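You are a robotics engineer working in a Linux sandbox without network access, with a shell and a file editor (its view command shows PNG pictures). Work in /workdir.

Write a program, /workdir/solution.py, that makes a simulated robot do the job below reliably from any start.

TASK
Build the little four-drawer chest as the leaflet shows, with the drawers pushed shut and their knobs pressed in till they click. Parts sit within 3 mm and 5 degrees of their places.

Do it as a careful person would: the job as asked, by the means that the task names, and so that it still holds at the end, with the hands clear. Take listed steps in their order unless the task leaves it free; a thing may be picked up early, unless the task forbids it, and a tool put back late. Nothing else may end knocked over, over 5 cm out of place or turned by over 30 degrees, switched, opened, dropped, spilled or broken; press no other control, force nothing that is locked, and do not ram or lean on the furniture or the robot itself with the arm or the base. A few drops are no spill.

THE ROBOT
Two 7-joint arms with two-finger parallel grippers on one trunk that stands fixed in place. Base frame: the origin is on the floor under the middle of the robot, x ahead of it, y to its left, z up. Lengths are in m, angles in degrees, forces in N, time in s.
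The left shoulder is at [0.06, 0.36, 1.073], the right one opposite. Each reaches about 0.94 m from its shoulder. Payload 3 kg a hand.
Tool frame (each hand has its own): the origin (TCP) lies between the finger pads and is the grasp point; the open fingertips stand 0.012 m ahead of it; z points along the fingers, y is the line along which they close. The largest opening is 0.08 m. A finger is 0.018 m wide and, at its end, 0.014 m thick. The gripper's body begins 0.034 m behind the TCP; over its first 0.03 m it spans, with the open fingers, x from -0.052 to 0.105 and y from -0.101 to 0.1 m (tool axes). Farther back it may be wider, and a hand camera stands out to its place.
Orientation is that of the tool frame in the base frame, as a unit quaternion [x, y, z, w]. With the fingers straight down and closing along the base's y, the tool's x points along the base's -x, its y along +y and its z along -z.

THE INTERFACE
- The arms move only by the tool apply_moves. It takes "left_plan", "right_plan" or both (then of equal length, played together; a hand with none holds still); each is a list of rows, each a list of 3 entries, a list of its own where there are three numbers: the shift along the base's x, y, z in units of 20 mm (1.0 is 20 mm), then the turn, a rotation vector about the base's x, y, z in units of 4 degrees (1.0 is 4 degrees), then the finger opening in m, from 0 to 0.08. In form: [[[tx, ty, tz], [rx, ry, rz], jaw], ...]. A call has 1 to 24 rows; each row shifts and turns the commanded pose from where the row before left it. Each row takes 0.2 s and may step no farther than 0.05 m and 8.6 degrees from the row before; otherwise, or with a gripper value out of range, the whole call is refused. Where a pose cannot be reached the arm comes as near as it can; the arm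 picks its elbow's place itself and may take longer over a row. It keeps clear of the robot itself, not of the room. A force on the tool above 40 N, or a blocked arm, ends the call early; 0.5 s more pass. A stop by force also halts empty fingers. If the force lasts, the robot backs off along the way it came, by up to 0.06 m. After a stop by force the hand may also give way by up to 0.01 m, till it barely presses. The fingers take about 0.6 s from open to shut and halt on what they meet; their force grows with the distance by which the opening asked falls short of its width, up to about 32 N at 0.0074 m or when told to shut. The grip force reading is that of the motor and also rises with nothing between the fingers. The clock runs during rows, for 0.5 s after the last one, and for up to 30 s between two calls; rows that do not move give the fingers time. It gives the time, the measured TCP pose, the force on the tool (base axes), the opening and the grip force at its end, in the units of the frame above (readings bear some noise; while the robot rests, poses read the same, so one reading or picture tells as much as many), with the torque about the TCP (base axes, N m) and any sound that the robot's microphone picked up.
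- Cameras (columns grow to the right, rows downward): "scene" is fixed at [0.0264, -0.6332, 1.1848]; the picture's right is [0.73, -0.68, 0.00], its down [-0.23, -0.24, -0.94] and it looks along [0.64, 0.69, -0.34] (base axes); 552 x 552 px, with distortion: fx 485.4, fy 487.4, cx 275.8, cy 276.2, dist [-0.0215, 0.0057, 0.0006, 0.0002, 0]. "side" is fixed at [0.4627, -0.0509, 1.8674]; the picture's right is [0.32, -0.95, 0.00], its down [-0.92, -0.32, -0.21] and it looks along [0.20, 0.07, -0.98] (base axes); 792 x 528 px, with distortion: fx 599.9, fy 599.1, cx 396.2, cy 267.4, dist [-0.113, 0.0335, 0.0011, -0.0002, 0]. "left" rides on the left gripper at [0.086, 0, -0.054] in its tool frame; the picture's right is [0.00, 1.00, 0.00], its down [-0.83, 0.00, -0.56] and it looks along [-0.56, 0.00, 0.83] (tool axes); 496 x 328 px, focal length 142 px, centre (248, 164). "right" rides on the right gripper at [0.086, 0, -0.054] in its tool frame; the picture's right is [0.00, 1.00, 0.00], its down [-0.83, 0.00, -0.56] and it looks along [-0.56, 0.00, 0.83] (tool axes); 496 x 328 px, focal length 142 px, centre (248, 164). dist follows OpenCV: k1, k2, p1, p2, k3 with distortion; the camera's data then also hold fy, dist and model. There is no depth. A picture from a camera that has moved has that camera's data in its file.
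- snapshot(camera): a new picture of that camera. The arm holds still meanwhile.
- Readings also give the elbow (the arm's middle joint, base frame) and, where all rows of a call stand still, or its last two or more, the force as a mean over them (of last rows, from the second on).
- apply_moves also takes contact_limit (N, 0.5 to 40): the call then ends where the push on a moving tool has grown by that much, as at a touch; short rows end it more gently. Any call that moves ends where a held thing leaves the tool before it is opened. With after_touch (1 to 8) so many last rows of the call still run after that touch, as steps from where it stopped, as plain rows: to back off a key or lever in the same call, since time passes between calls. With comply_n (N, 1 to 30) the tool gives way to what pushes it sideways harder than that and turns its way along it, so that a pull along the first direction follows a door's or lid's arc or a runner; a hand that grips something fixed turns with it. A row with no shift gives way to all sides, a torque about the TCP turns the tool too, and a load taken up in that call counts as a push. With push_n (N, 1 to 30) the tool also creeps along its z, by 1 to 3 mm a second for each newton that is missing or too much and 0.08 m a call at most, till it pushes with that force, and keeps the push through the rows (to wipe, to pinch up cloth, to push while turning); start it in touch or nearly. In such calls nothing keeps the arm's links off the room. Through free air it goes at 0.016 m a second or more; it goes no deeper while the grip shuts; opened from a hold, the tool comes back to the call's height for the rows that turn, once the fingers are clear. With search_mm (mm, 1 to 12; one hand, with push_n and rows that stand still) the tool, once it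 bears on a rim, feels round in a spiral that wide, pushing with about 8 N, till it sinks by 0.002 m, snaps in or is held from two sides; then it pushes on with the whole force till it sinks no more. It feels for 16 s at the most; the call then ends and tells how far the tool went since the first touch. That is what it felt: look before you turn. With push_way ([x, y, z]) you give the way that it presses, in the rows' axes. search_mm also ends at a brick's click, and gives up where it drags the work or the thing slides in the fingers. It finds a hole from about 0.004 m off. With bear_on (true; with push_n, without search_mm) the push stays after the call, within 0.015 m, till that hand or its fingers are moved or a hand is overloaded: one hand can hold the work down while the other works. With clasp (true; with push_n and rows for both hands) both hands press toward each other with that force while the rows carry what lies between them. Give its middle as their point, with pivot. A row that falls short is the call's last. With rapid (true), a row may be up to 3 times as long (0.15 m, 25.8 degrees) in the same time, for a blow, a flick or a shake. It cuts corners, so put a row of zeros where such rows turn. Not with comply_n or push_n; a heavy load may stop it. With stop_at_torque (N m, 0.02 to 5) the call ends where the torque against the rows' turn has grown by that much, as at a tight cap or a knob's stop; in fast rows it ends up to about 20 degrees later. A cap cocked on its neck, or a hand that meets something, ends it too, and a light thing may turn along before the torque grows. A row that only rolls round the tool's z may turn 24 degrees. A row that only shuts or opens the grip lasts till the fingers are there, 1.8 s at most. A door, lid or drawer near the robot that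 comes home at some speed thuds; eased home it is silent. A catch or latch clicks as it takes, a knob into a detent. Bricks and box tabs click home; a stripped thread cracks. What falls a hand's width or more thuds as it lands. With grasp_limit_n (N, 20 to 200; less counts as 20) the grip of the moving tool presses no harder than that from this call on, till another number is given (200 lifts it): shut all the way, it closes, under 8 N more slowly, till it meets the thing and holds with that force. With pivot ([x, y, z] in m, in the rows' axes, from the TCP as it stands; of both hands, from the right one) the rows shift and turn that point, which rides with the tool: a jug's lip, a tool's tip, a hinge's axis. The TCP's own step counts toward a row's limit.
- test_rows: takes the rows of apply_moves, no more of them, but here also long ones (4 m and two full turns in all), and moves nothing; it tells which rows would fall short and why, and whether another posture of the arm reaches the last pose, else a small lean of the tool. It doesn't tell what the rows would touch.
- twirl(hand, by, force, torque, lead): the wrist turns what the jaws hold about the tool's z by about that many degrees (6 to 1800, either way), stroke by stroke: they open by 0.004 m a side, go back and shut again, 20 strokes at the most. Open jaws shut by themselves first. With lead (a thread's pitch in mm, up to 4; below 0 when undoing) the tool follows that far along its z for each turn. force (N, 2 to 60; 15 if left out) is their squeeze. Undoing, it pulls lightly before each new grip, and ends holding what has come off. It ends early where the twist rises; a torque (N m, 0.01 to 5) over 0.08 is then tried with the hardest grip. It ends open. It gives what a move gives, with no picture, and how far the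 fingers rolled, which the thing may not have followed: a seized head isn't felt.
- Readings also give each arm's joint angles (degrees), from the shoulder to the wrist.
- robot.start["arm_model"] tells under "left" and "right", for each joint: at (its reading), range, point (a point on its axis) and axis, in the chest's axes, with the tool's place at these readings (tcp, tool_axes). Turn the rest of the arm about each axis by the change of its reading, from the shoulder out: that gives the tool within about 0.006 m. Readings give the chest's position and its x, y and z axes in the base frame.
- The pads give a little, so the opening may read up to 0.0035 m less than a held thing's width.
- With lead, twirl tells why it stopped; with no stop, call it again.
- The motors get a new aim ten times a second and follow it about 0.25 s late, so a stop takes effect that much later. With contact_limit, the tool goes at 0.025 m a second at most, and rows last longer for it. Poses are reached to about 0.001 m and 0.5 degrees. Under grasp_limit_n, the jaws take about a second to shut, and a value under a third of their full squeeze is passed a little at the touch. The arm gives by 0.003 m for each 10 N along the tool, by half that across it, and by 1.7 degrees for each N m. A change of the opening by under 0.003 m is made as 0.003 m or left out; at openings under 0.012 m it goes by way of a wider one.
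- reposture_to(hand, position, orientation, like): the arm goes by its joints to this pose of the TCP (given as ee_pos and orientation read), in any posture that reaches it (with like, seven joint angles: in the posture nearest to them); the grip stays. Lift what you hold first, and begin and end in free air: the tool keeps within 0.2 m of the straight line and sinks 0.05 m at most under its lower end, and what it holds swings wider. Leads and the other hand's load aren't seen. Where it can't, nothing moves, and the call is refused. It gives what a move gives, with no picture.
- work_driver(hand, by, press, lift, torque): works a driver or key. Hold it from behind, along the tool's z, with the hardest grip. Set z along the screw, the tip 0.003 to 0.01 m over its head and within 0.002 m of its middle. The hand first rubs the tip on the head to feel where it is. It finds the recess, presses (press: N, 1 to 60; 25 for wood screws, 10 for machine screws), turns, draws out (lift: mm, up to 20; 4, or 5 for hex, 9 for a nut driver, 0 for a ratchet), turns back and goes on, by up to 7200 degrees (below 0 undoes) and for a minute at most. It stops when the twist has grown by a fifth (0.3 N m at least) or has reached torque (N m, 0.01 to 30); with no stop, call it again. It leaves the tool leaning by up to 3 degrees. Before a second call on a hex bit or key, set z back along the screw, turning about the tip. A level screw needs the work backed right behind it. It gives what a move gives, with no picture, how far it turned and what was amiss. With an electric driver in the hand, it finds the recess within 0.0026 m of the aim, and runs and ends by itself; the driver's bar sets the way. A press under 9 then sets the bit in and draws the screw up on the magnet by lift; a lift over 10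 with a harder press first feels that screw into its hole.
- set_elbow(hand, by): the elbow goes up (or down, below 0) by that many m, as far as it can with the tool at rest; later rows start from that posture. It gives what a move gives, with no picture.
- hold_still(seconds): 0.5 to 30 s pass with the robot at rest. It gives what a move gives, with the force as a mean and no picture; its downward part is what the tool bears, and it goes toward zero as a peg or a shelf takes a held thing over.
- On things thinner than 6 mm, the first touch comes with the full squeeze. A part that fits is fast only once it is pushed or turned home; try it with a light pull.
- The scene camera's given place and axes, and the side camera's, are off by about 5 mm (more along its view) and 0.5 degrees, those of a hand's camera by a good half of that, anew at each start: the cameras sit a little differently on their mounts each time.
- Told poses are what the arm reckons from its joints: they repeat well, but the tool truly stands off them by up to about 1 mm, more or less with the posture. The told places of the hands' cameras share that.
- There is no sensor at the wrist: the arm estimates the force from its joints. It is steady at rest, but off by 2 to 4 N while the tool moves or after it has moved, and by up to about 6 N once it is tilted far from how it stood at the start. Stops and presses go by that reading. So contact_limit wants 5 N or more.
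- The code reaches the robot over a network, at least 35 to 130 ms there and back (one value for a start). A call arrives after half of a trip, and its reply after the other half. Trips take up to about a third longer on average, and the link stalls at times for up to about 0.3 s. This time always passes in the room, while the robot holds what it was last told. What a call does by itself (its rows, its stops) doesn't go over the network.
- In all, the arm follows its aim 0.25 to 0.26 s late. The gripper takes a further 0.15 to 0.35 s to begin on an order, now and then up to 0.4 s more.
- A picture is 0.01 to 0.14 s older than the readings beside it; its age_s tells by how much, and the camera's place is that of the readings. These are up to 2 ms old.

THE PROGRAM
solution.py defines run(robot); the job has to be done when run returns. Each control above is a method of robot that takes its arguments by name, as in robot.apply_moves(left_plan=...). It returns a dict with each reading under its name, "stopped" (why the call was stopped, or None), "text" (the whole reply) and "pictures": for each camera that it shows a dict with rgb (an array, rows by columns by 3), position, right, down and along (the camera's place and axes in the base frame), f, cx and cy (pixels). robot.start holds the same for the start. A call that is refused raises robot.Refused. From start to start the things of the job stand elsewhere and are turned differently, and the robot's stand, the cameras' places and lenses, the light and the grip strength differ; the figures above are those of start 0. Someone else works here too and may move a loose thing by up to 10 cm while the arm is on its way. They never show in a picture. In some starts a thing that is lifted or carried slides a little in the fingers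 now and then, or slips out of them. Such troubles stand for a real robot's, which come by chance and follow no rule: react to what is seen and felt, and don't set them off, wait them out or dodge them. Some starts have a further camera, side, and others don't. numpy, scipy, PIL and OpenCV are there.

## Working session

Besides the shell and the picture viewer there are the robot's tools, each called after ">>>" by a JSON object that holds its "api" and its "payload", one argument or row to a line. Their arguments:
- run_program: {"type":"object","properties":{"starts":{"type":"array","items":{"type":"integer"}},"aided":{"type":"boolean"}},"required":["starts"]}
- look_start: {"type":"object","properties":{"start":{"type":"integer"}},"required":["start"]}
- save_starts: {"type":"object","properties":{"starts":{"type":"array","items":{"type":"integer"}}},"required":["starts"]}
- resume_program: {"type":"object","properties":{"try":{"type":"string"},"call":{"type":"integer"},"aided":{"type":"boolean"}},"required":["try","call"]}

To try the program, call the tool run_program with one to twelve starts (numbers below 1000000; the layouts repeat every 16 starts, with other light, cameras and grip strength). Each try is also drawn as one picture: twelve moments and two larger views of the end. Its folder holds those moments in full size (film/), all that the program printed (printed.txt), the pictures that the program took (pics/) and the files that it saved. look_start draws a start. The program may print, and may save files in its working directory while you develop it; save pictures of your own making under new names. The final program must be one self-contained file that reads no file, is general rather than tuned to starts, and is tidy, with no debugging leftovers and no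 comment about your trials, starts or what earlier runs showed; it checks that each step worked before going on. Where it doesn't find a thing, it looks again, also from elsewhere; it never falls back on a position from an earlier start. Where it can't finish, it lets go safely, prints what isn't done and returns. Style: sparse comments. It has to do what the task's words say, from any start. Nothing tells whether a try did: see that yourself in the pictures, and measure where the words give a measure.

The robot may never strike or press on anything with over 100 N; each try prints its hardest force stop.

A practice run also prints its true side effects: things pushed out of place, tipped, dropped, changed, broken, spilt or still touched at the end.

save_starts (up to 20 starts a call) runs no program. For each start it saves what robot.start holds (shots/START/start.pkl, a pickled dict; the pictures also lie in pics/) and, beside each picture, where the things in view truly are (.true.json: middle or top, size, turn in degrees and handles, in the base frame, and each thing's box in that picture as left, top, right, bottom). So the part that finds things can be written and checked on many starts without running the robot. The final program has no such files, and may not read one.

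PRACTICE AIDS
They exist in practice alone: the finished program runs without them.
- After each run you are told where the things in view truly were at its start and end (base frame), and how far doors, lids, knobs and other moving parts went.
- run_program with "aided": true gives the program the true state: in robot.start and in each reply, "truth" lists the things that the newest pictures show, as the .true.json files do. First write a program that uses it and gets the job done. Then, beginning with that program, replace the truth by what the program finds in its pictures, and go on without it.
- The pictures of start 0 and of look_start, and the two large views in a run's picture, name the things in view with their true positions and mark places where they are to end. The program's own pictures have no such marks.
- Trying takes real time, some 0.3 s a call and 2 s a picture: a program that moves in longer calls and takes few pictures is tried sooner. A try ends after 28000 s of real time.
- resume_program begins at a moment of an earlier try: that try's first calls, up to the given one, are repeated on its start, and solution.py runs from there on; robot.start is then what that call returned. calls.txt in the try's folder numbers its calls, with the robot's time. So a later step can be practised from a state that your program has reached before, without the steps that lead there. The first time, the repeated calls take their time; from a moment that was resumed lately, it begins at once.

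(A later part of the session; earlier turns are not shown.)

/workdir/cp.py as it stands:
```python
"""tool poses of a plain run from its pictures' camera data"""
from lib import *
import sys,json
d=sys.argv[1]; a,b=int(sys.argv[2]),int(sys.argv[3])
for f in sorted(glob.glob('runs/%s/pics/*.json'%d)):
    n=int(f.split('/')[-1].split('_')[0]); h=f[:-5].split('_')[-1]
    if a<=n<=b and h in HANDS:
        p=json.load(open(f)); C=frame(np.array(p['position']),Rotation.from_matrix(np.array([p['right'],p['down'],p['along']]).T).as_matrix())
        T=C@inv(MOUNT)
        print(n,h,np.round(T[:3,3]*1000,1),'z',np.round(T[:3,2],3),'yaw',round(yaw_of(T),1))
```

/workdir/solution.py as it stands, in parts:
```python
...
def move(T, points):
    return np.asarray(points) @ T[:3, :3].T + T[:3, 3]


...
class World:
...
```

View /tmp/sheet.png

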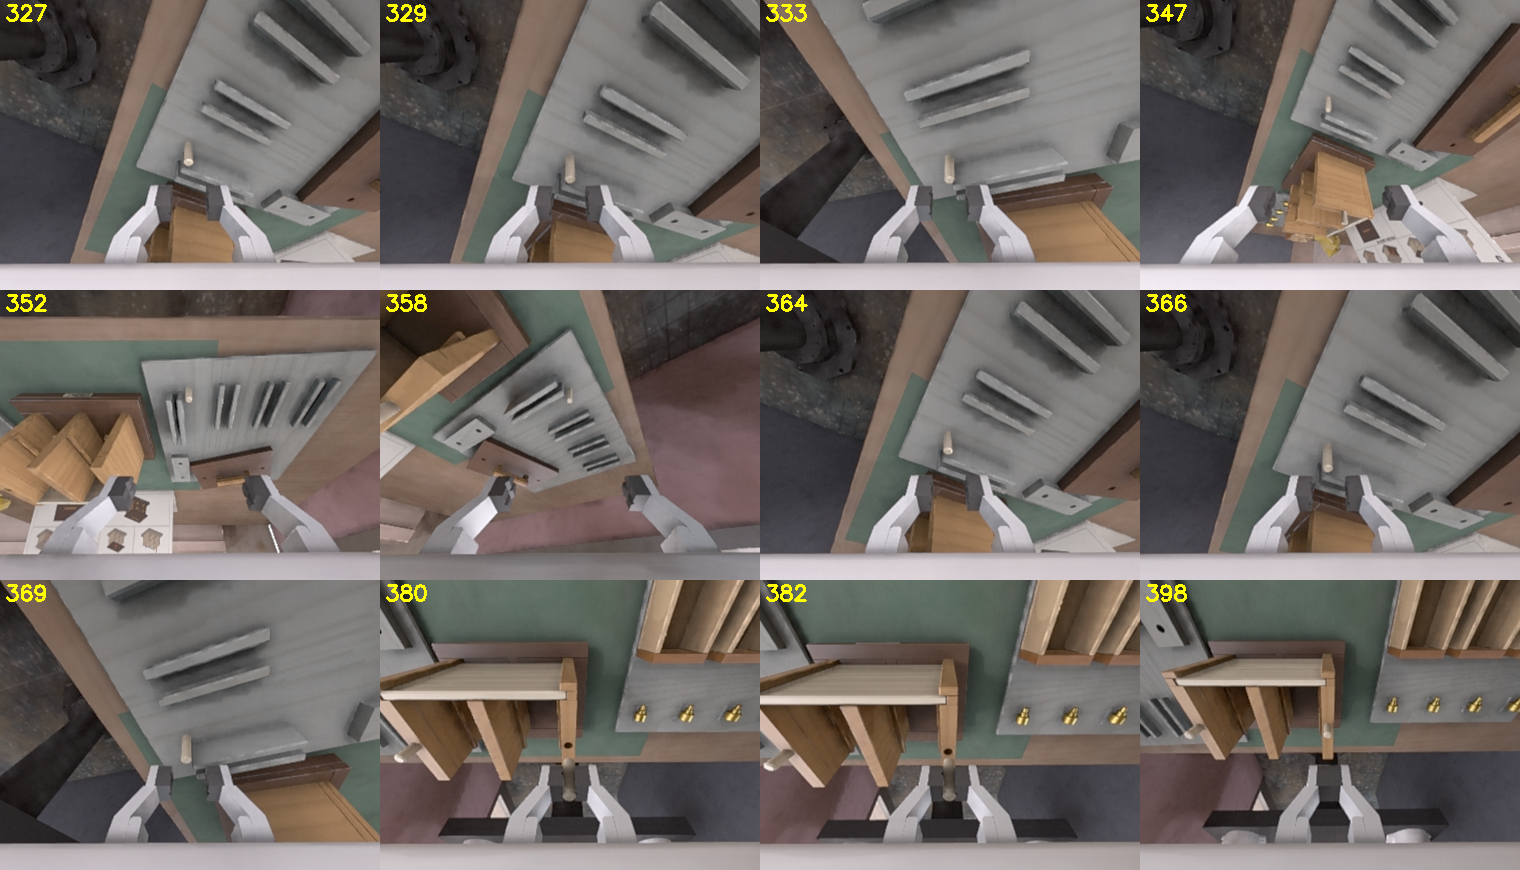

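View /workdir/runs/088_start151/film.png

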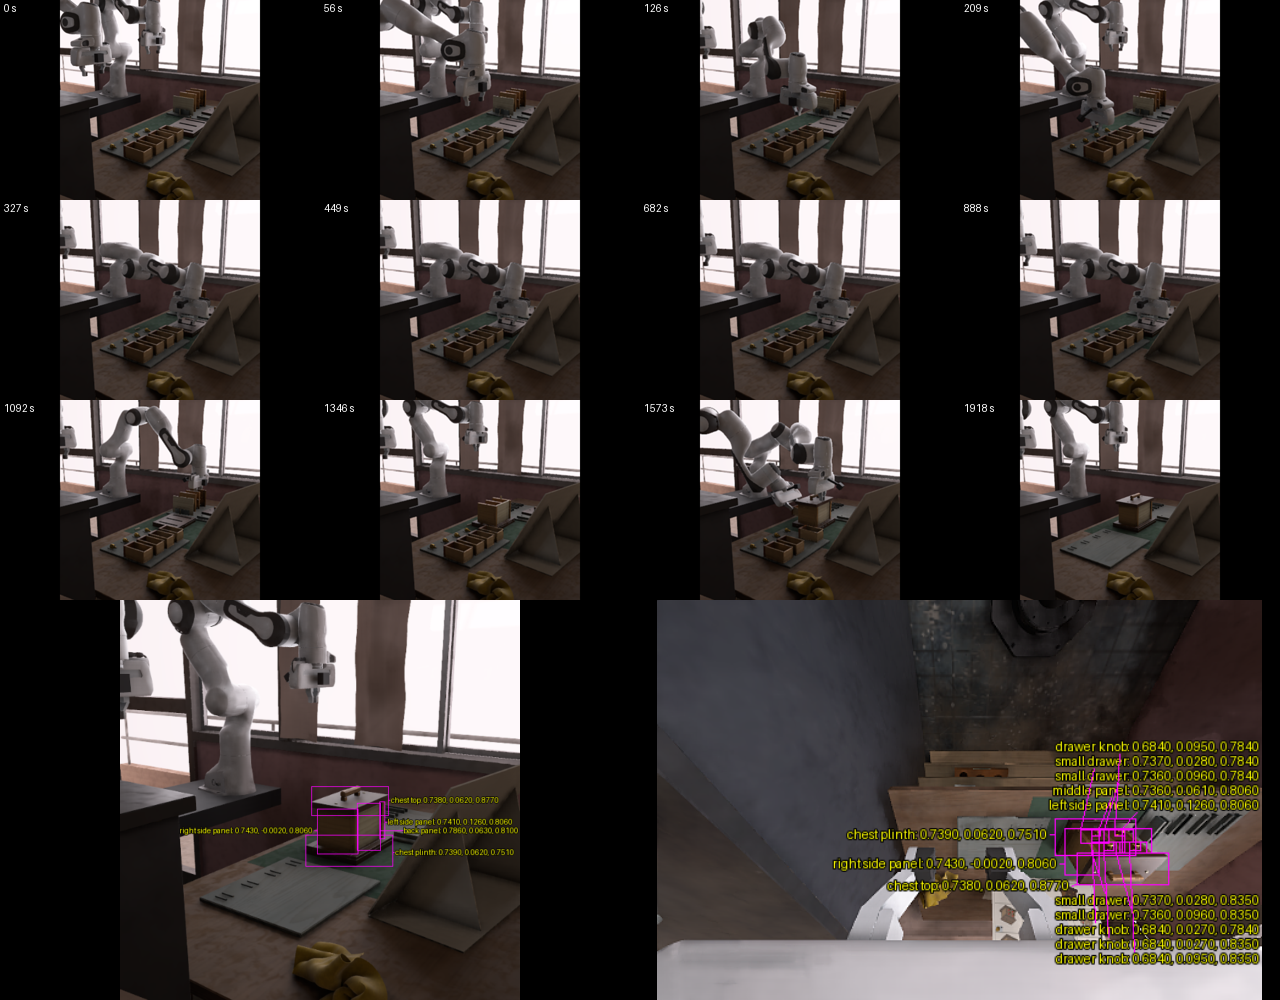

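```bash
cd /workdir && ls src && python3 cp.py 088_start151 227 4866; grep -n "class Arm" src/*.py; cat src/h*.py | head -330
```

```text
a_base.py
b_shapes.py
c_parts.py
d_vision.py
d_visionb.py
e_kin.py
f_arm.py
g_world.py
h_mover.py
i_seer.py
j_handler.py
k_job.py
227 right [ 642.8 -106.9  898.8] z [ 0.027 -0.172 -0.985] yaw 99.9
237 left [823.   44.8 832.3] z [ 0.008 -0.371 -0.929] yaw -88.6
239 left [823.4  44.6 791.8] z [ 0.013 -0.377 -0.926] yaw -88.2
246 left [811.9  47.3 776.2] z [ 0.01  -0.374 -0.927] yaw -88.4
4857 left [816.4  46.7 831.7] z [ 0.006 -0.374 -0.927] yaw 91.5
4859 left [816.8  47.6 791.8] z [ 0.005 -0.375 -0.927] yaw 91.5
4865 left [725.1  70.8 817.1] z [ 0.001 -0.377 -0.926] yaw 89.9
src/f_arm.py:40:class Arm:


# ---------------------------------------------------------------- moving among the things

REST_POSTURE = np.radians([0, -6, 0, 130, 0, 55, 0])
HAND_BODY = [(-24, 24, -105, 105, -106, -33), (-55, -20, -19, 19, -83, -39), (20, 90, -15, 15, -101, -60),
             (74, 96, -14, 14, -62, -45), (80, 107, -14, 14, -80, -57), (-48, 48, -48, 48, -230, -106)]


@functools.lru_cache(None)
def hand_shape(jaw_mm):
    j = jaw_mm / 2
    finger = [(-9, 9, j, j + 14.5, -6, 12.4), (-10.5, 10.5, j + 2, j + 20, -14, -6), (-11, 11, j + 6, j + 26, -36, -14)]
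    return Shape(finger + [(a, b, -d, -c, e, f) for a, b, c, d, e, f in finger] + HAND_BODY, step=4)


def hand_at(T, jaw):
    return Thing("hand", hand_shape(round(jaw / MM)), T)


def clear(poses, jaw, things, margin=MM, held=None):
    """Whether the hand, and what it holds, keeps off the things at all these poses."""
    movers = [hand_at(np.eye(4), jaw)] + [held] * bool(held)
    return not any(touch(m.shape, T @ m.pose, t.shape, t.pose, margin) for T in poses for m in movers for t in things)


def stretch(arm, T):
    """How far the wrist is from the shoulder with the tool at T."""
    return np.linalg.norm(move(T, (0, 0, -0.21)) - arm.chain.shoulder)


def in_range(arm, poses):
    return all(stretch(arm, T) < 0.81 for T in poses)


class Mover:
    """Picks arms, postures and routes. An option is (arm, the tool poses it has to follow, a note for the caller)."""

    def __init__(self, robot):
        self.robot, self.world = robot, World()
        self.arms = make_arms(robot, self.world.bench)
        self.steadying = None

    def obstacles(self, arm, *but):
        other = arm.other
        return self.world.obstacles(*but) + [hand_at(other.pose, other.jaw)] * (other is self.steadying)

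    def nearest_arms(self, *poses):
        return sorted(self.arms, key=lambda arm: max(np.linalg.norm(T[:3, 3] - arm.chain.shoulder) for T in poses))

    def home(self, arm):
        heading, (x, y, _) = yaw_of(self.world.bench.pose), arm.chain.shoulder
        return flat(x, y, self.world.level + 0.33, heading) @ tool_at((0.35, 0, 0.02), 0)

    def aloft(self, arm, T):
        """A pose over T that has room for a change of posture: high, off the leaflet and not too near the shoulder."""
        bench = self.world.bench.pose
        x, y, _ = move(inv(bench), T[:3, 3])
        if arm.other is self.steadying:
            y = (y + move(inv(bench), self.home(arm)[:3, 3])[1]) / 2
        poses = [frame(move(bench, (x, y, 0.32)), T[:3, :3]) for x in np.arange(min(x, 0.1), 0.2, 0.02)]
        return next((pose for pose in poses if stretch(arm, pose) > 0.27), poses[-1])

    def routes(self, arm, B):
        """Ways to B that keep clear of things: across at the level of either end, or as little above it as may be."""
        A, things, jaw = arm.pose, self.obstacles(arm), max(arm.jaw, arm.width)
        d, levels = between(A, B), sorted((A[2, 3], B[2, 3]), reverse=True)
        inward, along = self.world.bench.pose[:3, :2].T
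        bends = [inward * (inward @ d[:3]), along * (along @ d[:3]), d[:3] / 2 - 0.08 * inward]
        halves = [np.r_[bend, d[3:] / 2] for bend in bends]
        if apart(A, B)[1] > 170:
            halves += [np.r_[bend, d[3:] / 2 - np.pi * unit(d[3:])] for bend in [d[:3] / 2] + bends]
        for margin, low in itertools.product((0.011, 0.002, 0), levels[:1 + int(abs(d[2]) > 0.03)]):
            vias = [[]] + [[nudged(A, half)] for half in halves]
            for z in np.arange(low, max(low + 0.01, self.world.level + 0.42), 0.012):
                if not vias or z > low + 0.01 and not clear([at_height(A, z), at_height(B, z)], jaw, things, 0):
                    break
                blocked = []
                for via in vias:
                    legs = [at_height(T, z) for T in [A, *via, B]]
                    checked = [A] * int(z < A[2, 3]) + legs + [B] * int(z < B[2, 3])
                    if clear(sampled(checked, 0.015, 8), jaw, things, margin, arm.held):
                        yield legs + [B]
                    else:
                        blocked.append(via)
                vias = blocked

    def route(self, arm, B, may_strain=True):
        """A way to B that the arm can follow, if possible with ease."""
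        strained = []
        for way in self.routes(arm, B):
            if self.ease(arm, [arm.pose] + way, arm.joints[None])[0] <= 0:
                strained.append(way)
            elif arm.can_follow(*way):
                return way
        return next((way for way in strained if may_strain and arm.can_follow(*way)), None)

    def try_travel(self, arm, T, jaw=None, may_strain=True):
        way = self.route(arm, T, may_strain)
        if way:
            arm.go(*way, pace=0.03 if arm.held else 0.045, jaw=jaw)
        off, angle = apart(arm.pose, T)
        return off < 0.006 and angle < 3

    def travel(self, arm, T):
        if not (self.try_travel(arm, T) or self.try_travel(arm, T)):
            raise Trouble(f"the {arm.hand} hand did not get to its place")

    def retire(self, arm):
        home = self.home(arm)
        if arm is not self.steadying and apart(arm.pose, home)[0] > 0.03:
            arm.raise_elbow()
            if not self.try_travel(arm, home, may_strain=False) and not arm.held:
                self.reposture(arm, home, REST_POSTURE)

    def leave_chest(self):
        if self.steadying:
            arm, self.steadying = self.steadying, None
            arm.shift(UP * 0.04, 0.008)
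            self.retire(arm)

    def swing_up(self, arm):
        """Lifts the hand by turning the whole arm about its shoulder, which no limit of the wrist can hinder."""
        shoulder, way = arm.chain.shoulder, [arm.pose]
        axis = unit(np.cross(arm.pose[:3, 3] - shoulder, UP))
        step = frame(shoulder, Rotation.from_rotvec(0.06 * axis).as_matrix()) @ frame(-shoulder)
        while way[-1][2, 3] < self.world.level + 0.26 and len(way) < 20:
            way.append(step @ way[-1])
        if clear(way, arm.width, self.obstacles(arm), 0.005) and arm.can_follow(*way):
            return not arm.go(*way)["stopped"]

    def reposture(self, arm, T, like):
        here, home = arm.pose, self.home(arm)[:3, 3]
        places = (home, (home + here[:3, 3]) / 2 + 0.07 * UP)
        starts = [self.aloft(arm, here)] + [frame(p, here[:3, :3]) for p in places]
        try:
            if (any(self.try_travel(arm, start, may_strain=False) for start in starts) or self.swing_up(arm)
                    or any(self.try_travel(arm, start) for start in starts)):
                leeway = arm.leeway(np.linspace(arm.joints, like, 9))
                return leeway.min() >= min(0, leeway[0]) and bool(arm.reposture(T, like))
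        except Trouble:
            return False

    def ease(self, arm, poses, q):
        """For each posture at the first pose: its least margin, in degrees, while it follows the poses."""
        things = self.world.obstacles(self.world.leaflet)
        worst = np.full(len(q), 25.0)
        for T in sampled(poses, 0.08, 20)[1:] or poses:
            alive = worst > 0
            if not alive.any():
                break
            q = q.copy()
            q[alive], reached, joints = arm.chain.solve(T, q[alive], 5)
            forearm = np.linspace(joints[:, 3], joints[:, 5], 4, axis=1)
            room = np.min([t.shape.distance(move(inv(t.pose), forearm)) for t in things], (0, 2)) - 0.07
            elbow = np.min([joints[:, 3, 2] - arm.chain.shoulder[2] + 0.06, 0.115 - arm.chain.swing(joints),
                            arm.leeway(q[alive]) - 0.01], 0)
            twist = 75 - np.degrees(np.abs(q[alive, 2]))
            margins = [worst[alive], arm.chain.margin(q[alive]), twist, room * 500, elbow * 200]
            worst[alive] = np.min(margins, 0) * reached
        return worst

    def postures(self, arm, poses):
        """Postures at the first pose from which the arm can follow the poses, the easiest first."""
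        if not in_range(arm, poses):
            return []
        seeds = np.random.default_rng(0).uniform(*arm.chain.limits.T, (32, 7)) * (0.3, 0.5, 0.2, 1, 1, 0.8, 1)
        seeds[:, 0] += np.arctan2(*(poses[0][:2, 3] - arm.chain.shoulder[:2])[::-1])
        q, reached, _ = arm.chain.solve(poses[0], seeds, 30)
        q = q[reached & (np.abs(q[:, 2]) < 1.2)]
        ease = self.ease(arm, poses[:1] + poses, q)
        kept = []
        for i in np.argsort(10 * np.abs(q[:, 2]) + 2 * np.abs(q[:, 4]) - ease):
            if ease[i] > 3 and all(np.abs(q[i] - other).max() > 0.5 for other in kept):
                kept.append(q[i])
        return kept

    def can_do(self, arm, poses):
        way = self.route(arm, poses[0])
        onward = poses[1:2] if arm.other.held else poses[1:]  # a hand that hands something over is gone by then
        return way is not None and arm.can_follow(*way, *onward)

    def choose(self, options):
        """The first option that its arm can follow, after a change of posture if need be; None if there is none."""
        later = []
        for arm in set(self.arms) - {self.steadying}:
            arm.raise_elbow()
        for option in options:
            arm, poses, _ = option
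            if not in_range(arm, poses):
                continue
            levels = (max(arm.pose[2, 3], self.world.level + 0.18), poses[0][2, 3] + 0.03)
            ways = ([arm.pose, at_height(arm.pose, z), at_height(poses[0], z)] + poses for z in levels)
            if any(self.ease(arm, way, arm.joints[None])[0] > 3 for way in ways):
                self.retire(arm.other)
                if self.can_do(arm, poses):
                    return option
            later.append(option)
            if len(later) % 6 == 0 and (option := self.choose_posture(later[-6:])):
                return option
        return self.choose_posture(later[len(later) // 6 * 6:])

    def choose_posture(self, options):
        for option in options:
            arm, poses, _ = option
            high = self.aloft(arm, poses[0])
            for q in [] if arm.held else self.postures(arm, [high] + poses)[:2]:
                self.retire(arm.other)
                if self.reposture(arm, high, q) and self.can_do(arm, poses):
                    return option
```

```bash
cd /workdir && cat src/i*.py
```

```text
# ---------------------------------------------------------------- looking

# Places of the hand over the bench: x, y, z, heading, tilt.
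SURVEY = [(0.14, 0.27, 0.21, 0, 0), (0.17, 0.20, 0.21, -70, 0), (0.17, 0.30, 0.21, 70, 0), (0.22, 0.25, 0.21, 0, 20),
          (0.13, 0.03, 0.21, 0, 0), (0.20, 0.00, 0.19, -50, 15), (0.20, -0.02, 0.19, 50, 15),
          (0.17, -0.20, 0.17, 0, 0), (0.20, -0.19, 0.17, 70, 0), (0.23, -0.30, 0.17, 0, 15),
          (0.20, -0.34, 0.17, -70, 0)]
STANDING = sigmas(1.5, 1.5, 0.5, 0, 0, 1.5)


class Seer(Mover):
    def __init__(self, robot):
        super().__init__(robot)
        pictures = robot.start["pictures"]
        self.first_views = [View(pictures[arm.hand], arm.eye, arm.width, arm.other.pose) for arm in self.arms]

    def views_from(self, places):
        views = []
        for x, y, z, heading, tilt in places:
            poses = [self.world.bench.pose @ tool_at((x, y, z + dz), heading, tilt) for dz in (0, 0.05, 0.1)]
            option = self.choose((arm, [T], None) for T in poses for arm in self.nearest_arms(T)
                                 if arm is not self.steadying and not arm.held
                                 and clear([T], OPEN, self.obstacles(arm), 0.015))
            if option:
                arm, (T,), _ = option
                self.try_travel(arm, T, OPEN)
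                views.append(arm.look())
        return views

    def calibrate(self, views):
        for arm in self.arms:
            calibrate_on_fingers(arm.eye, self.first_views + views)

    def find_bench(self):
        views, level = list(self.first_views), min(arm.chain.shoulder[2] for arm in self.arms) - 0.29
        self.calibrate([])
        for bearing in (0, -45, 45):
            mat = find_mat(views, level)
            self.world.bench.pose = turn("z", bearing) @ frame((0.5, 0, level)) if mat is None else mat
            views += self.views_from([(0, -0.1, 0.25, 0, 0), (0.13, 0.1, 0.25, 0, 0)])
            mat = find_mat(views, level)
            if mat is not None:
                self.world.bench.pose = find_mat(views, bench_height(views, mat))
                return
        raise Trouble("the work mat was not found")

    def survey(self):
        world, views = self.world, []
        for offset in ((0, 0, 0, 0, 0), (-0.04, 0.05, 0.02, 0, 0), (0, -0.06, 0, -20, 0)):
            views += self.views_from(np.add(SURVEY, offset))
            self.calibrate(views)
            if views and world.find_fixtures(views):
                break
        else:
            raise Trouble("rack and board were not found")
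        for part in world.take_stock(views, [arm.eye for arm in self.arms]):
            self.search(part)

    def views_round(self, part, headings):
        x, y, _ = move(inv(self.world.bench.pose) @ part.pose, part.shape.middle)
        return self.views_from([(np.clip(x, 0.05, 0.22), y, 0.16, heading, 10) for heading in headings])

    def search(self, part):
        """Looks for a part round the place where it was last known, then all over the bench."""
        last = part.pose
        views = [] if last is None else self.views_round(part, (-60, 0, 60))
        for places in ([], SURVEY, np.add(SURVEY, (-0.03, 0.06, -0.04, 20, 0)))[not views:]:
            views += self.views_from(places)
            found = views and self.world.find(views, part)
            if found and not upright(part.pose):
                views += self.views_round(part, (80, 25, -25, -80))
                part.pose = last
                found = self.world.find(views, part)
            if found:
                return self.world.follow_chest()
            part.pose = last
        raise Trouble(f"the {part.name} was not found")

    def sight(self, view, thing, enough=GOOD, earlier=()):
        """Refines the pose of a thing that stands on something; returns by how much it was off."""
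        before, spin = thing.pose, 0 if thing.shape in (DOWEL, KNOB) else 0.03 / thing.shape.radius
        sizes = [7] if thing.shape is DOWEL else [7, 25]
        spreads = [sigmas(size, size, 0, 0, 0, min(size * spin, 17)) for size in sizes]
        if refine([view, *earlier], thing, STANDING, spreads, self.world.scene) < enough:
            thing.pose = before
            raise Trouble(f"the {thing.name} is not where it was", thing)
        if thing.shape is DOWEL:
            thing.pose = before
        self.world.follow_chest()
        return np.linalg.norm(thing.pose[:3, 3] - before[:3, 3])

    def side_views(self, arm, part):
        """A view of the part under the hand with the wrist rolled aside, if there is room for that."""
        here, things, middle = arm.aim, self.obstacles(arm), move(part.pose, [part.shape.middle])
        for height, angle in itertools.product((0, 0.03), (80, -80, 45, -45)):
            way = [raised(here, height), raised(here, height) @ turn("z", angle)]
            camera = move(way[1], arm.eye.pose[:3, 3])
            hidden = any(t.shape.hides(move(inv(t.pose), camera), move(inv(t.pose), middle))[0]
                         for t in things if t is not part)
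            if not hidden and clear(sampled(way, 0.015, 9), arm.jaw, things, 0.005) and arm.can_follow(*way):
                arm.go(*way)
                view = arm.look()
                arm.go(way[0], here)
                return [view]
        return []

    def sight_dowel(self, arm, dowel, here):
        """One view hardly tells how far away a dowel stands: the hand comes down to here for more."""
        views, before = [arm.look()], dowel.pose
        arm.go(here, pace=0.02)
        views += [arm.look(), *self.side_views(arm, dowel)]
        near, wide = (centred(sigmas(size, size, 2, 0, 0, 0 if upright(before) else 6), dowel) for size in (2, 5))
        if refine(views, dowel, near, [wide], self.world.scene) < GOOD:
            dowel.pose = before
            raise Trouble("the dowel is not where it was", dowel)
        dowel.pose = at_height(dowel.pose, before[2, 3])

    def back_has_shifted(self, arm):
        """Its own hand sees the held back edge on; the other hand's camera tells if it has slid or swung."""
        arm.other.grip(0)
        back, view, scene = arm.held, arm.other.look(), self.world.scene + [hand_at(arm.pose, arm.width)]
        view.crowd, view.eye = 0, copy.copy(view.eye)
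        fit([view], {view.eye: sigmas(2, 2, 2, 0, 0, 0), self.world.chest: sigmas(0, 0, 0, 0, 0, 0)}, scene)
        near, free, wide = (hinged(sigmas(s, 0, s, 0, a, 0), back.gripped) for s, a in ((1.2, 0.8), (3, 2), (10, 12)))
        unmoved = best_fit([view], back, [back.gripped], near, scene)
        match = best_fit([view], back, guesses([view], back, wide, scene, 4, 8000), free, scene)
        off, angle = apart(back.pose @ frame(BACK.middle), back.gripped @ frame(BACK.middle))
        moved = match > max(unmoved + 0.1, 0.55) and (off > 3 * MM or angle > 4)
        back.pose = back.gripped = back.pose if moved else back.gripped
        return moved

    def sight_held(self, view, part):
        """Measures how the part lies between the fingers, where it may have slid or swung."""
        near = hinged(sigmas(1.2, 0.3, 1.2, 0.3, 0.8, 0.3), part.gripped)
        wide = [hinged(sigmas(x, 0, z, 0, swing, 0), part.gripped) for x, z, swing in ((2, 2, 7), (9, 9, 2))]
        if part.shape is DOWEL:  # dowel and knob are too small for the picture to tell how far away they are
            near, wide = sigmas(0.3, 0.7, 0.2, 0, 0, 0), []
        elif part.shape is KNOB:
            near, *wide = (sigmas(x, y, 0, 0, 0, 0, part.pose[:3, :3]) for x, y in ((0.3, 1), (0, 6)))
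        part.pose = part.gripped
        if refine([view], part, near, wide * (part.shape is not BACK), self.world.scene) < 0.4:
            part.pose = part.gripped
        elif apart(part.pose, part.gripped)[0] > 2.5 * MM:
            part.gripped = part.pose
```

```bash
cd /workdir && cat src/f_arm.py src/e_kin.py; ls runs/088_start151/film; python3 - <<'E'
import cv2,numpy as np,glob
fs=sorted(glob.glob('runs/088_start151/film/*.png'))
ims=[(255*(cv2.resize(cv2.imread(f),None,fx=1.3,fy=1.3)/255.)**0.6).astype(np.uint8) for f in (fs[4],fs[7])]
cv2.imwrite('/tmp/st.png',np.hstack(ims))
E
sed -n 205,223p runs/088_start151/calls.txt
```

```text
# ---------------------------------------------------------------- arms

OPEN = 0.08
DOWN = np.diag([-1.0, 1.0, -1.0, 1.0])
NICHE = (-0.59, 0.51)  # the bench's y at which an arm's joints meet the walls


class Trouble(Exception):
    """A step went wrong; missing is the part that has to be looked for again, if any."""

    def __init__(self, message, missing=None):
        super().__init__(message)
        self.missing = missing


def tool_at(p, heading, tilt=0, flip=False):
    """Fingers down, leaning by tilt toward heading; the camera is behind them, or ahead if flipped."""
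    return frame(p) @ turn("z", heading) @ turn("y", -tilt) @ turn("z", 180 * flip) @ DOWN


def raised(T, dz):
    return shifted(T, UP * dz)


def at_height(T, z):
    return raised(T, z - T[2, 3])


def sampled(poses, length, degrees):
    """The poses with more of them in between, at most so far apart."""
    dense = [poses[0]]
    for A, B in zip(poses, poses[1:]):
        off, angle = apart(A, B)
        count, d = int(np.ceil(max(off / length, angle / degrees))), between(A, B)
        dense += [nudged(A, d * (i + 1) / count) for i in range(count)]
    return dense


class Arm:
    def __init__(self, robot, hand, state, bench):
        self.robot, self.hand, self.state, self.bench = robot, hand, state, bench
        chest = frame(state["chest position"], np.array(state["chest axes"]).T)
        self.chain = Chain(state["arm_model"][hand], chest)
        self.eye = Eye(hand)
        self.jaw = OPEN
        self.other = self.held = self.grip_used = None
        self.clicks = 0
        self.aim = self.pose

    def reading(self, name):
        return np.array(self.state[f"{self.hand}_{name}"])

    @property
    def pose(self):
        return frame(self.reading("ee_pos"), Rotation.from_quat(self.reading("orientation")).as_matrix())

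    @property
    def force(self):
        return self.reading("wrist_force")

    @property
    def width(self):
        return float(self.reading("gripper_width"))

    @property
    def joints(self):
        return np.radians(self.reading("joint angles"))

    def call(self, control, **arguments):
        try:
            reply = getattr(self.robot, control)(**arguments)
        except self.robot.Refused as refusal:
            self.aim = self.pose
            raise Trouble(f"the robot refused a move: {refusal}")
        self.state.update(reply)
        off, angle = apart(self.aim, self.pose)
        if reply["stopped"] or "push_n" in arguments or off > 1.3 * MM or angle > 0.7:
            self.aim = self.pose
        self.clicks += bool(re.search("heard:.*(snap|click)", reply["text"]))
        if self.held and ("left the tool" in (reply["stopped"] or "") or self.width < 2 * MM):
            part, self.held = self.held, None
            part.pose, part.hand = self.pose @ part.pose, None
            raise Trouble(f"the {part.name} slipped out of the fingers", part)
        return reply

    def row(self, step):
        return [[float(v) / 0.02 for v in step[:3]], [float(v) / 4 for v in np.degrees(step[3:])], float(self.jaw)]

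    def leeway(self, q):
        """For postures (n, 7): how far the arm is from the walls."""
        y = move(inv(self.bench.pose), self.chain.forward(q)[2][:, 2:])[..., 1]
        return np.minimum(y - NICHE[0], NICHE[1] - y).min(1)

    def safe_rows(self, steps):
        """How many of the steps can be played without the elbow drifting to a wall."""
        q, T, doubt = self.joints[None], self.aim, 0
        for count, step in enumerate(steps):
            if step.any():
                T, before = nudged(T, step), self.leeway(q)[0]
                q = self.chain.solve(T, q, 3)[0]
                drift = 0.1 if self.chain.margin(q)[0] > 12 else 0.6
                doubt += drift * np.linalg.norm(step * (1, 1, 1, 0.25, 0.25, 0.25))
                if self.leeway(q)[0] < min(doubt, before - 0.5 * MM):
                    return count
        return len(steps)

    def play(self, steps, **options):
        steps, start = steps or [np.zeros(6)], self.aim
        while steps:
            count = self.safe_rows(steps[:24])
            if count < min(3, len(steps)):
                self.call("set_elbow", hand=self.hand, by=0.25)
                count = self.safe_rows(steps[:24])
            if not count:
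                raise Trouble(f"the {self.hand} elbow is too near the wall")
            rows, steps = steps[:count], steps[count:]
            self.aim = functools.reduce(nudged, rows, self.aim)
            reply = self.call("apply_moves", **{self.hand + "_plan": [self.row(step) for step in rows]}, **options)
            if reply["stopped"]:
                break
        if apart(start, self.aim)[0] > 0.03:
            self.aim = nudged(self.aim, between(self.aim, self.pose) / 2)
        return reply

    def steps(self, poses, pace):
        """Eased steps through the poses, each at most pace long."""
        steps, here = [], self.aim
        for T in poses:
            d, here = between(here, T), T
            size = max(np.linalg.norm(d[:3]) / pace, np.degrees(np.linalg.norm(d[3:])) / 8)
            if size < 1e-3 and len(poses) > 1:
                continue
            share = np.ones(max(1, int(np.ceil(size))))
            if len(share) > 1:
                share = np.r_[0.35, share[1:], 0.65, 0.25]
            steps += [d * s for s in share / share.sum()] + [np.zeros(6)] * int(size > 1)
        return steps

    def go(self, *poses, pace=0.04, jaw=None, **options):
        if jaw is not None:
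            self.jaw = jaw
        for way in (poses, poses[-1:]):
            reply = self.play(self.steps(way, pace), **options)
            off, angle = apart(self.pose, poses[-1])
            if reply["stopped"] or off > 0.01 or off < 1.3 * MM and angle < 0.7:
                break
        return reply

    def shift(self, d, pace=0.015, **options):
        rows = max(1, int(np.ceil(np.linalg.norm(d) / pace)))
        return self.play([np.r_[d / rows, 0, 0, 0]] * rows, **options)

    def feel(self, d, limit=6):
        """Moves by d unless the hand touches something first; tells whether it did."""
        return bool(self.shift(d, 0.005, contact_limit=limit)["stopped"])

    def press(self, way, force, rows=4, **options):
        self.rest(rows, push_n=force, push_way=[float(v) for v in way], **options)

    def rest(self, rows=2, **options):
        return self.play([np.zeros(6)] * rows, **options)

    def grip(self, jaw, **options):
        self.jaw = jaw
        self.rest(1, **options)
        return self.width

    def look(self):
        picture = self.robot.snapshot(camera=self.hand)["pictures"][self.hand]
        return View(picture, self.eye, self.width, self.other.pose)

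    def raise_elbow(self):
        """Brings the elbow back up if it has drifted to one side."""
        if self.chain.swing(self.chain.forward(self.joints[None])[2])[0] > 0.09:
            self.call("set_elbow", hand=self.hand, by=0.25)

    def can_follow(self, *poses):
        chain = (self.aim,) + poses
        length = sum(apart(A, B)[0] for A, B in zip(chain, poses))
        chain = sampled(chain, max(length / (23 - len(poses)), 0.012), 180) + [chain[-1]]
        rows = [self.row(between(A, B)) for A, B in zip(chain, chain[1:])]
        try:
            return "fall short" not in self.robot.test_rows(**{self.hand + "_plan": rows})["text"]
        except self.robot.Refused:
            return False

    def reposture(self, T, like):
        return self.call("reposture_to", hand=self.hand, position=T[:3, 3].tolist(),
                         orientation=Rotation.from_matrix(T[:3, :3]).as_quat().tolist(), like=np.degrees(like).tolist())


def make_arms(robot, bench):
    state = dict(robot.start)
    left, right = (Arm(robot, hand, state, bench) for hand in HANDS)
    left.other, right.other = right, left
    return left, right


# ---------------------------------------------------------------- kinematics

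class Chain:
    """An arm's joints, from the robot's own arm model."""

    def __init__(self, model, chest):
        self.points = move(chest, np.array(model["point"]))
        self.axes = unit(np.array(model["axis"])) @ chest[:3, :3].T
        self.zero = np.radians(model["at"])
        self.limits = np.radians(model["range"])
        self.tool = chest @ frame(model["tcp"], Rotation.from_matrix(np.array(model["tool_axes"]).T).as_matrix())
        self.shoulder = self.points[1]
        self.cross = np.array([np.cross(np.eye(3), a) for a in self.axes])

    def forward(self, q):
        """For postures (n, 7) in radians: the tool's axes and place, and each joint's point and axis."""
        R, p = np.tile(np.eye(3), (len(q), 1, 1)), np.zeros((len(q), 3))
        points, axes = [], []
        for point, axis, K, a in zip(self.points, self.axes, self.cross, (q - self.zero).T[..., None, None]):
            points.append(R @ point + p)
            axes.append(R @ axis)
            R = R @ (np.eye(3) + np.sin(a) * K + (1 - np.cos(a)) * (K @ K))
            p = points[-1] - R @ point
        return R @ self.tool[:3, :3], R @ self.tool[:3, 3] + p, np.stack(points, 1), np.stack(axes, 1)

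    def solve(self, T, q, rounds):
        """Postures near q (n, 7) that reach T, eased off the joints' limits, and which of them do."""
        low, high = self.limits[:, 0] + 0.45, self.limits[:, 1] - 0.45
        for left in range(rounds, -7, -1):
            R, p, points, axes = self.forward(q)
            error = np.c_[T[:3, 3] - p, 0.3 * Rotation.from_matrix(T[:3, :3] @ R.transpose(0, 2, 1)).as_rotvec()]
            size = np.linalg.norm(error, axis=1)
            if left == -6 or left < 3 and ((size < 1e-3) | (size > 0.02)).all():
                return q, size < 2e-3, points
            J = np.concatenate([np.cross(axes, p[:, None] - points), 0.3 * axes], 2)
            ease = 0.1 * (np.clip(q, low, high) - q - 0.1 * q * (np.arange(7) == 2))[:, None] * (left > 2)
            error = error * np.minimum(1, 0.12 / (size + 1e-9))[:, None] - (ease @ J)[:, 0]
            step = J @ np.linalg.solve(J.transpose(0, 2, 1) @ J + 2e-4 * np.eye(6), error[..., None])
            q = np.clip(q + step[..., 0] + ease[:, 0], *self.limits.T)

    @staticmethod
    def swing(points):
        """How far the elbow stands to one side, from the joints' points."""
        shoulder, elbow, wrist = points[:, 1], points[:, 3], points[:, 5]
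        return np.abs(((elbow - shoulder) * unit(np.cross(UP, wrist - shoulder))).sum(1))

    def margin(self, q):
        """Degrees left to the nearest joint limit or to the stretched elbow."""
        return np.degrees(np.minimum(np.minimum(q - self.limits[:, 0], self.limits[:, 1] - q).min(1),
                                     q[:, 3] - np.radians(27)))

00_0s.png
01_56s.png
02_126s.png
03_209s.png
04_327s.png
05_449s.png
06_682s.png
07_888s.png
08_1092s.png
09_1346s.png
10_1573s.png
11_1918s.png
205 250.6 s apply_moves
206 252.8 s apply_moves
207 253.1 s test_rows
208 253.2 s test_rows
209 253.5 s test_rows
210 259.1 s apply_moves
211 261.3 s apply_moves
212 261.4 s snapshot
213 263.4 s apply_moves
214 263.5 s snapshot
215 264.6 s apply_moves
216 266.0 s apply_moves
217 267.2 s apply_moves
218 268.6 s apply_moves
219 269.4 s apply_moves
220 269.5 s snapshot
221 270.8 s set_elbow
222 275.4 s test_rows
223 275.5 s test_rows
```

View /tmp/st.png

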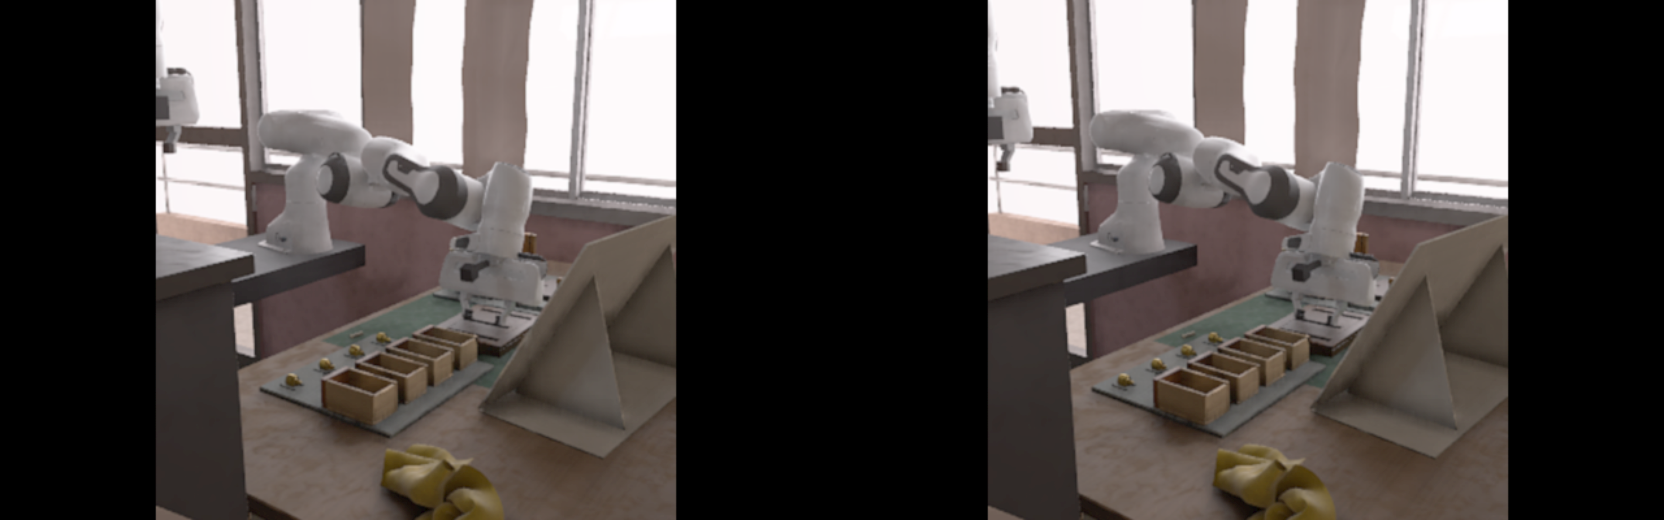

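```bash
cd /workdir && cmp solution.py runs/088_start155/solution.py && echo "same file as run"; grep -n -E "^(import|from) " solution.py; grep -n -i -E "open\(|pickle|truth|imwrite|imread|np\.(save|load)|sleep|trial|start [0-9]|debug|todo" solution.py; echo "-- comments"; grep -n -E "(^|  )# " solution.py | grep -v -- "-----"; echo "-- prints"; grep -n "print(" solution.py
python3 - <<'E'
import numpy as np, solution as S
# plinth x, y, yaw; left, right, middle, back, top; four drawers; four knobs (x, y in mm)
D={146:(684,65,-90,[(687,129),(687,0),(681,65),(732,65),(683,65)],[(682,31),(682,98),(682,30),(682,99)],[(629,99),(630,31),(629,30),(629,99)]),
147:(735,63,-91,[(738,127),(737,-1),(731,63),(782,63),(735,63)],[(732,29),(732,96),(732,29),(732,96)],[(680,97),(680,30),(680,30),(679,97)]),
148:(680,5,-89,[(681,70),(684,-59),(676,5),(727,7),(680,6)],[(677,-29),(676,39),(678,-28),(677,39)],[(626,-30),(624,38),(625,-30),(624,38)]),
149:(678,107,-89,[(680,171),(682,43),(674,106),(725,108),(677,107)],[(676,73),(675,141),(676,73),(675,141)],[(622,140),(622,140),(623,72),(623,72)]),
150:(689,62,-91,[(693,126),(691,-2),(685,62),(736,61),(689,62)],[(686,28),(687,96),(686,28),(687,95)],[(634,97),(633,29),(633,29),(634,96)]),
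151:(739,62,-89,[(741,126),(743,-2),(736,61),(786,63),(738,62)],[(737,28),(736,96),(737,28),(736,96)],[(684,95),(684,27),(684,27),(684,95)]),
152:(739,61,-89,[(741,126),(744,-3),(736,61),(786,62),(739,61)],[(738,28),(736,95),(738,28),(736,95)],[(683,94),(685,27),(685,27),(684,94)]),
153:(737,55,-91,[(741,120),(739,-9),(734,55),(784,55),(737,55)],[(734,21),(735,88),(734,21),(735,89)],[(683,90),(683,89),(682,22),(682,22)]),
154:(683,107,-90,[(687,171),(686,43),(680,107),(731,107),(683,107)],[(681,74),(681,141),(681,74),(681,141)],[(629,141),(628,141),(628,74),(628,74)]),
155:(734,60,-90,[(738,125),(737,-4),(731,61),(782,60),(733,59)],[(732,26),(732,94),(732,28),(732,94)],[(680,95),(680,28),(680,26),(679,95)])}
w=S.World()
mid=lambda seat,shape:S.move(seat,shape.middle)[:2]*1000
nom=[mid(p.seat,p.shape) for p in list(w.panels)+[w.top]]
dn=[mid(s,S.DRAWER) for s in S.DRAWER_SEATS]; kn=[mid(s@S.KNOB_SEAT,S.KNOB) for s in S.DRAWER_SEATS]
print(np.round(nom,1).tolist(),np.round(dn[0],1),np.round(kn[0],1))
for s,(x,y,a,c,d,k) in D.items():
    a=np.radians(a); R=np.array([[np.cos(a),np.sin(a)],[-np.sin(a),np.cos(a)]]); L=lambda p:R@(np.array(p)-(x,y))
    e=lambda ps,ns:max(min(np.linalg.norm(L(p)-n) for n in ns) for p in ps)
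    print(s,'carcass %.1f drawers %.1f knobs %.1f'%(max(np.linalg.norm(L(p)-n) for p,n in zip(c,nom)),e(d,dn),e(k,kn)))
E
rm -rf __pycache__
```

```text
same file as run
2:import copy
3:import functools
4:import itertools
5:import re
6:from collections import namedtuple
8:import cv2
9:import numpy as np
10:from scipy import fft, linalg, ndimage
11:from scipy.spatial import cKDTree
12:from scipy.spatial.transform import Rotation
670:        trial = x + rng.normal(0, size, x.shape) * (1, 1, 1, 15, 15, 15)
671:        better = merit(trial)
672:        x[better > score], score = trial[better > score], np.maximum(score, better)
-- comments
211:# Parts in their own axes: x to the right as seen from the chest's front, y to the back, z up from the foot.
267:        self.crowd = 2.0  # edges that show closer together than so many pixels are left out of fits
415:                weight /= 1 + 0.13 * np.bincount(line, weight)[line]  # the samples of a line share part of their error
442:        if thing.shape is KNOB and not thing.hand:  # its colour tells more than its edges
766:NICHE = (-0.59, 0.51)  # the bench's y at which an arm's joints meet the walls
1164:        if dowel.pose is not None:  # it may have fallen over
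1417:        onward = poses[1:2] if arm.other.held else poses[1:]  # a hand that hands something over is gone by then
1452:# Places of the hand over the bench: x, y, z, heading, tilt.
1585:        if part.shape is DOWEL:  # dowel and knob are too small for the picture to tell how far away they are
1598:# The tool's pose in the part's frame, the opening to come with, the width read when it is held,
1599:# and how far off the middle the open fingers come down.
1633:# For a panel that stands close beside another: barely open, or only by the rim that stands out.
1637:# A dowel has to lie along the whole pad, or it tilts when it is pressed. By its head it can only be moved aside.
1641:# A lying dowel is taken by one half, so that a level hand can set the other into the hole. To be moved aside it is
1642:# taken by its ends, or about crosswise: the fingers turn it as they shut.
1656:# A lying panel is lifted by one end of its rib; the other hand then takes it by the other end of its top edge.
1661:# Offsets in mm at which a held part feels for its opening: along the finger pads, and across them.
1663:# Two ways into a slot: mm toward its side and its end, then the panel's roll, pitch and yaw.
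1745:        sideways = self.side_views(arm, part) if part.shape is BACK else []  # it is taken edge on
1770:            arm.shift(UP * 2 * MM)  # they may have shut on its holder
1809:        if arm.held is not self.world.top and self.sight(view, chest, 0.4) > 0.012:  # the top hides it
1812:            ref.pose, play = chest.pose @ ref.seat, 1.5 if ref.shape is DOWEL_HOLE else 0.7  # a side panel may lean
1841:            arm.shift(-way * 0.01)  # half of it only takes the push off
1861:        # Seen edge on, the panel may seem to hang lower in the fingers than it does.
1921:        for _ in range(3):  # what has jammed may come free when the push is off
2038:# A knob that misses its hole may rear in the fingers. Put back as if it had, it falls level either way.
2048:# Leaning fingertips set into a slot of the plinth, by which it can be slid and turned.
2053:# A finger's corner hooked into an end of the middle slot: it reaches farther, but only draws the plinth along.
2064:    # ---- where the chest is built
2109:    # ---- step 1: the plinth
2201:    # ---- steps 2 to 6: the carcass
2263:    # ---- steps 7 and 8: drawers and knobs
2345:        goal = raised(drawer.pose @ KNOB_SEAT, world.level - chest.pose[2, 3])  # the arm tells heights best
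2360:    # ---- the whole
-- prints
1939:            print(f"The {part.name} stands {left / MM:.0f} mm proud of its place.")
2372:                print("trouble:", trouble)
2412:                print("trouble:", trouble)
2420:        print("Not finished:", trouble, "- not fitted:", ", ".join(p.name for p in job.world.parts[1:] if not p.fitted))
[[-64.3, 3.0], [64.3, 3.0], [0.0, -3.5], [0.0, 47.3], [0.0, 0.0]] [-33.6  -3.5] [-33.6 -55.5]
146 carcass 1.0 drawers 2.0 knobs 1.5
147 carcass 1.1 drawers 1.2 knobs 1.3
148 carcass 1.2 drawers 1.2 knobs 1.0
149 carcass 1.1 drawers 1.2 knobs 0.4
150 carcass 0.5 drawers 1.2 knobs 0.6
151 carcass 1.1 drawers 1.2 knobs 1.1
152 carcass 0.9 drawers 2.0 knobs 1.1
153 carcass 0.9 drawers 1.2 knobs 1.1
154 carcass 1.0 drawers 1.6 knobs 1.5
155 carcass 1.4 drawers 2.2 knobs 2.2
```

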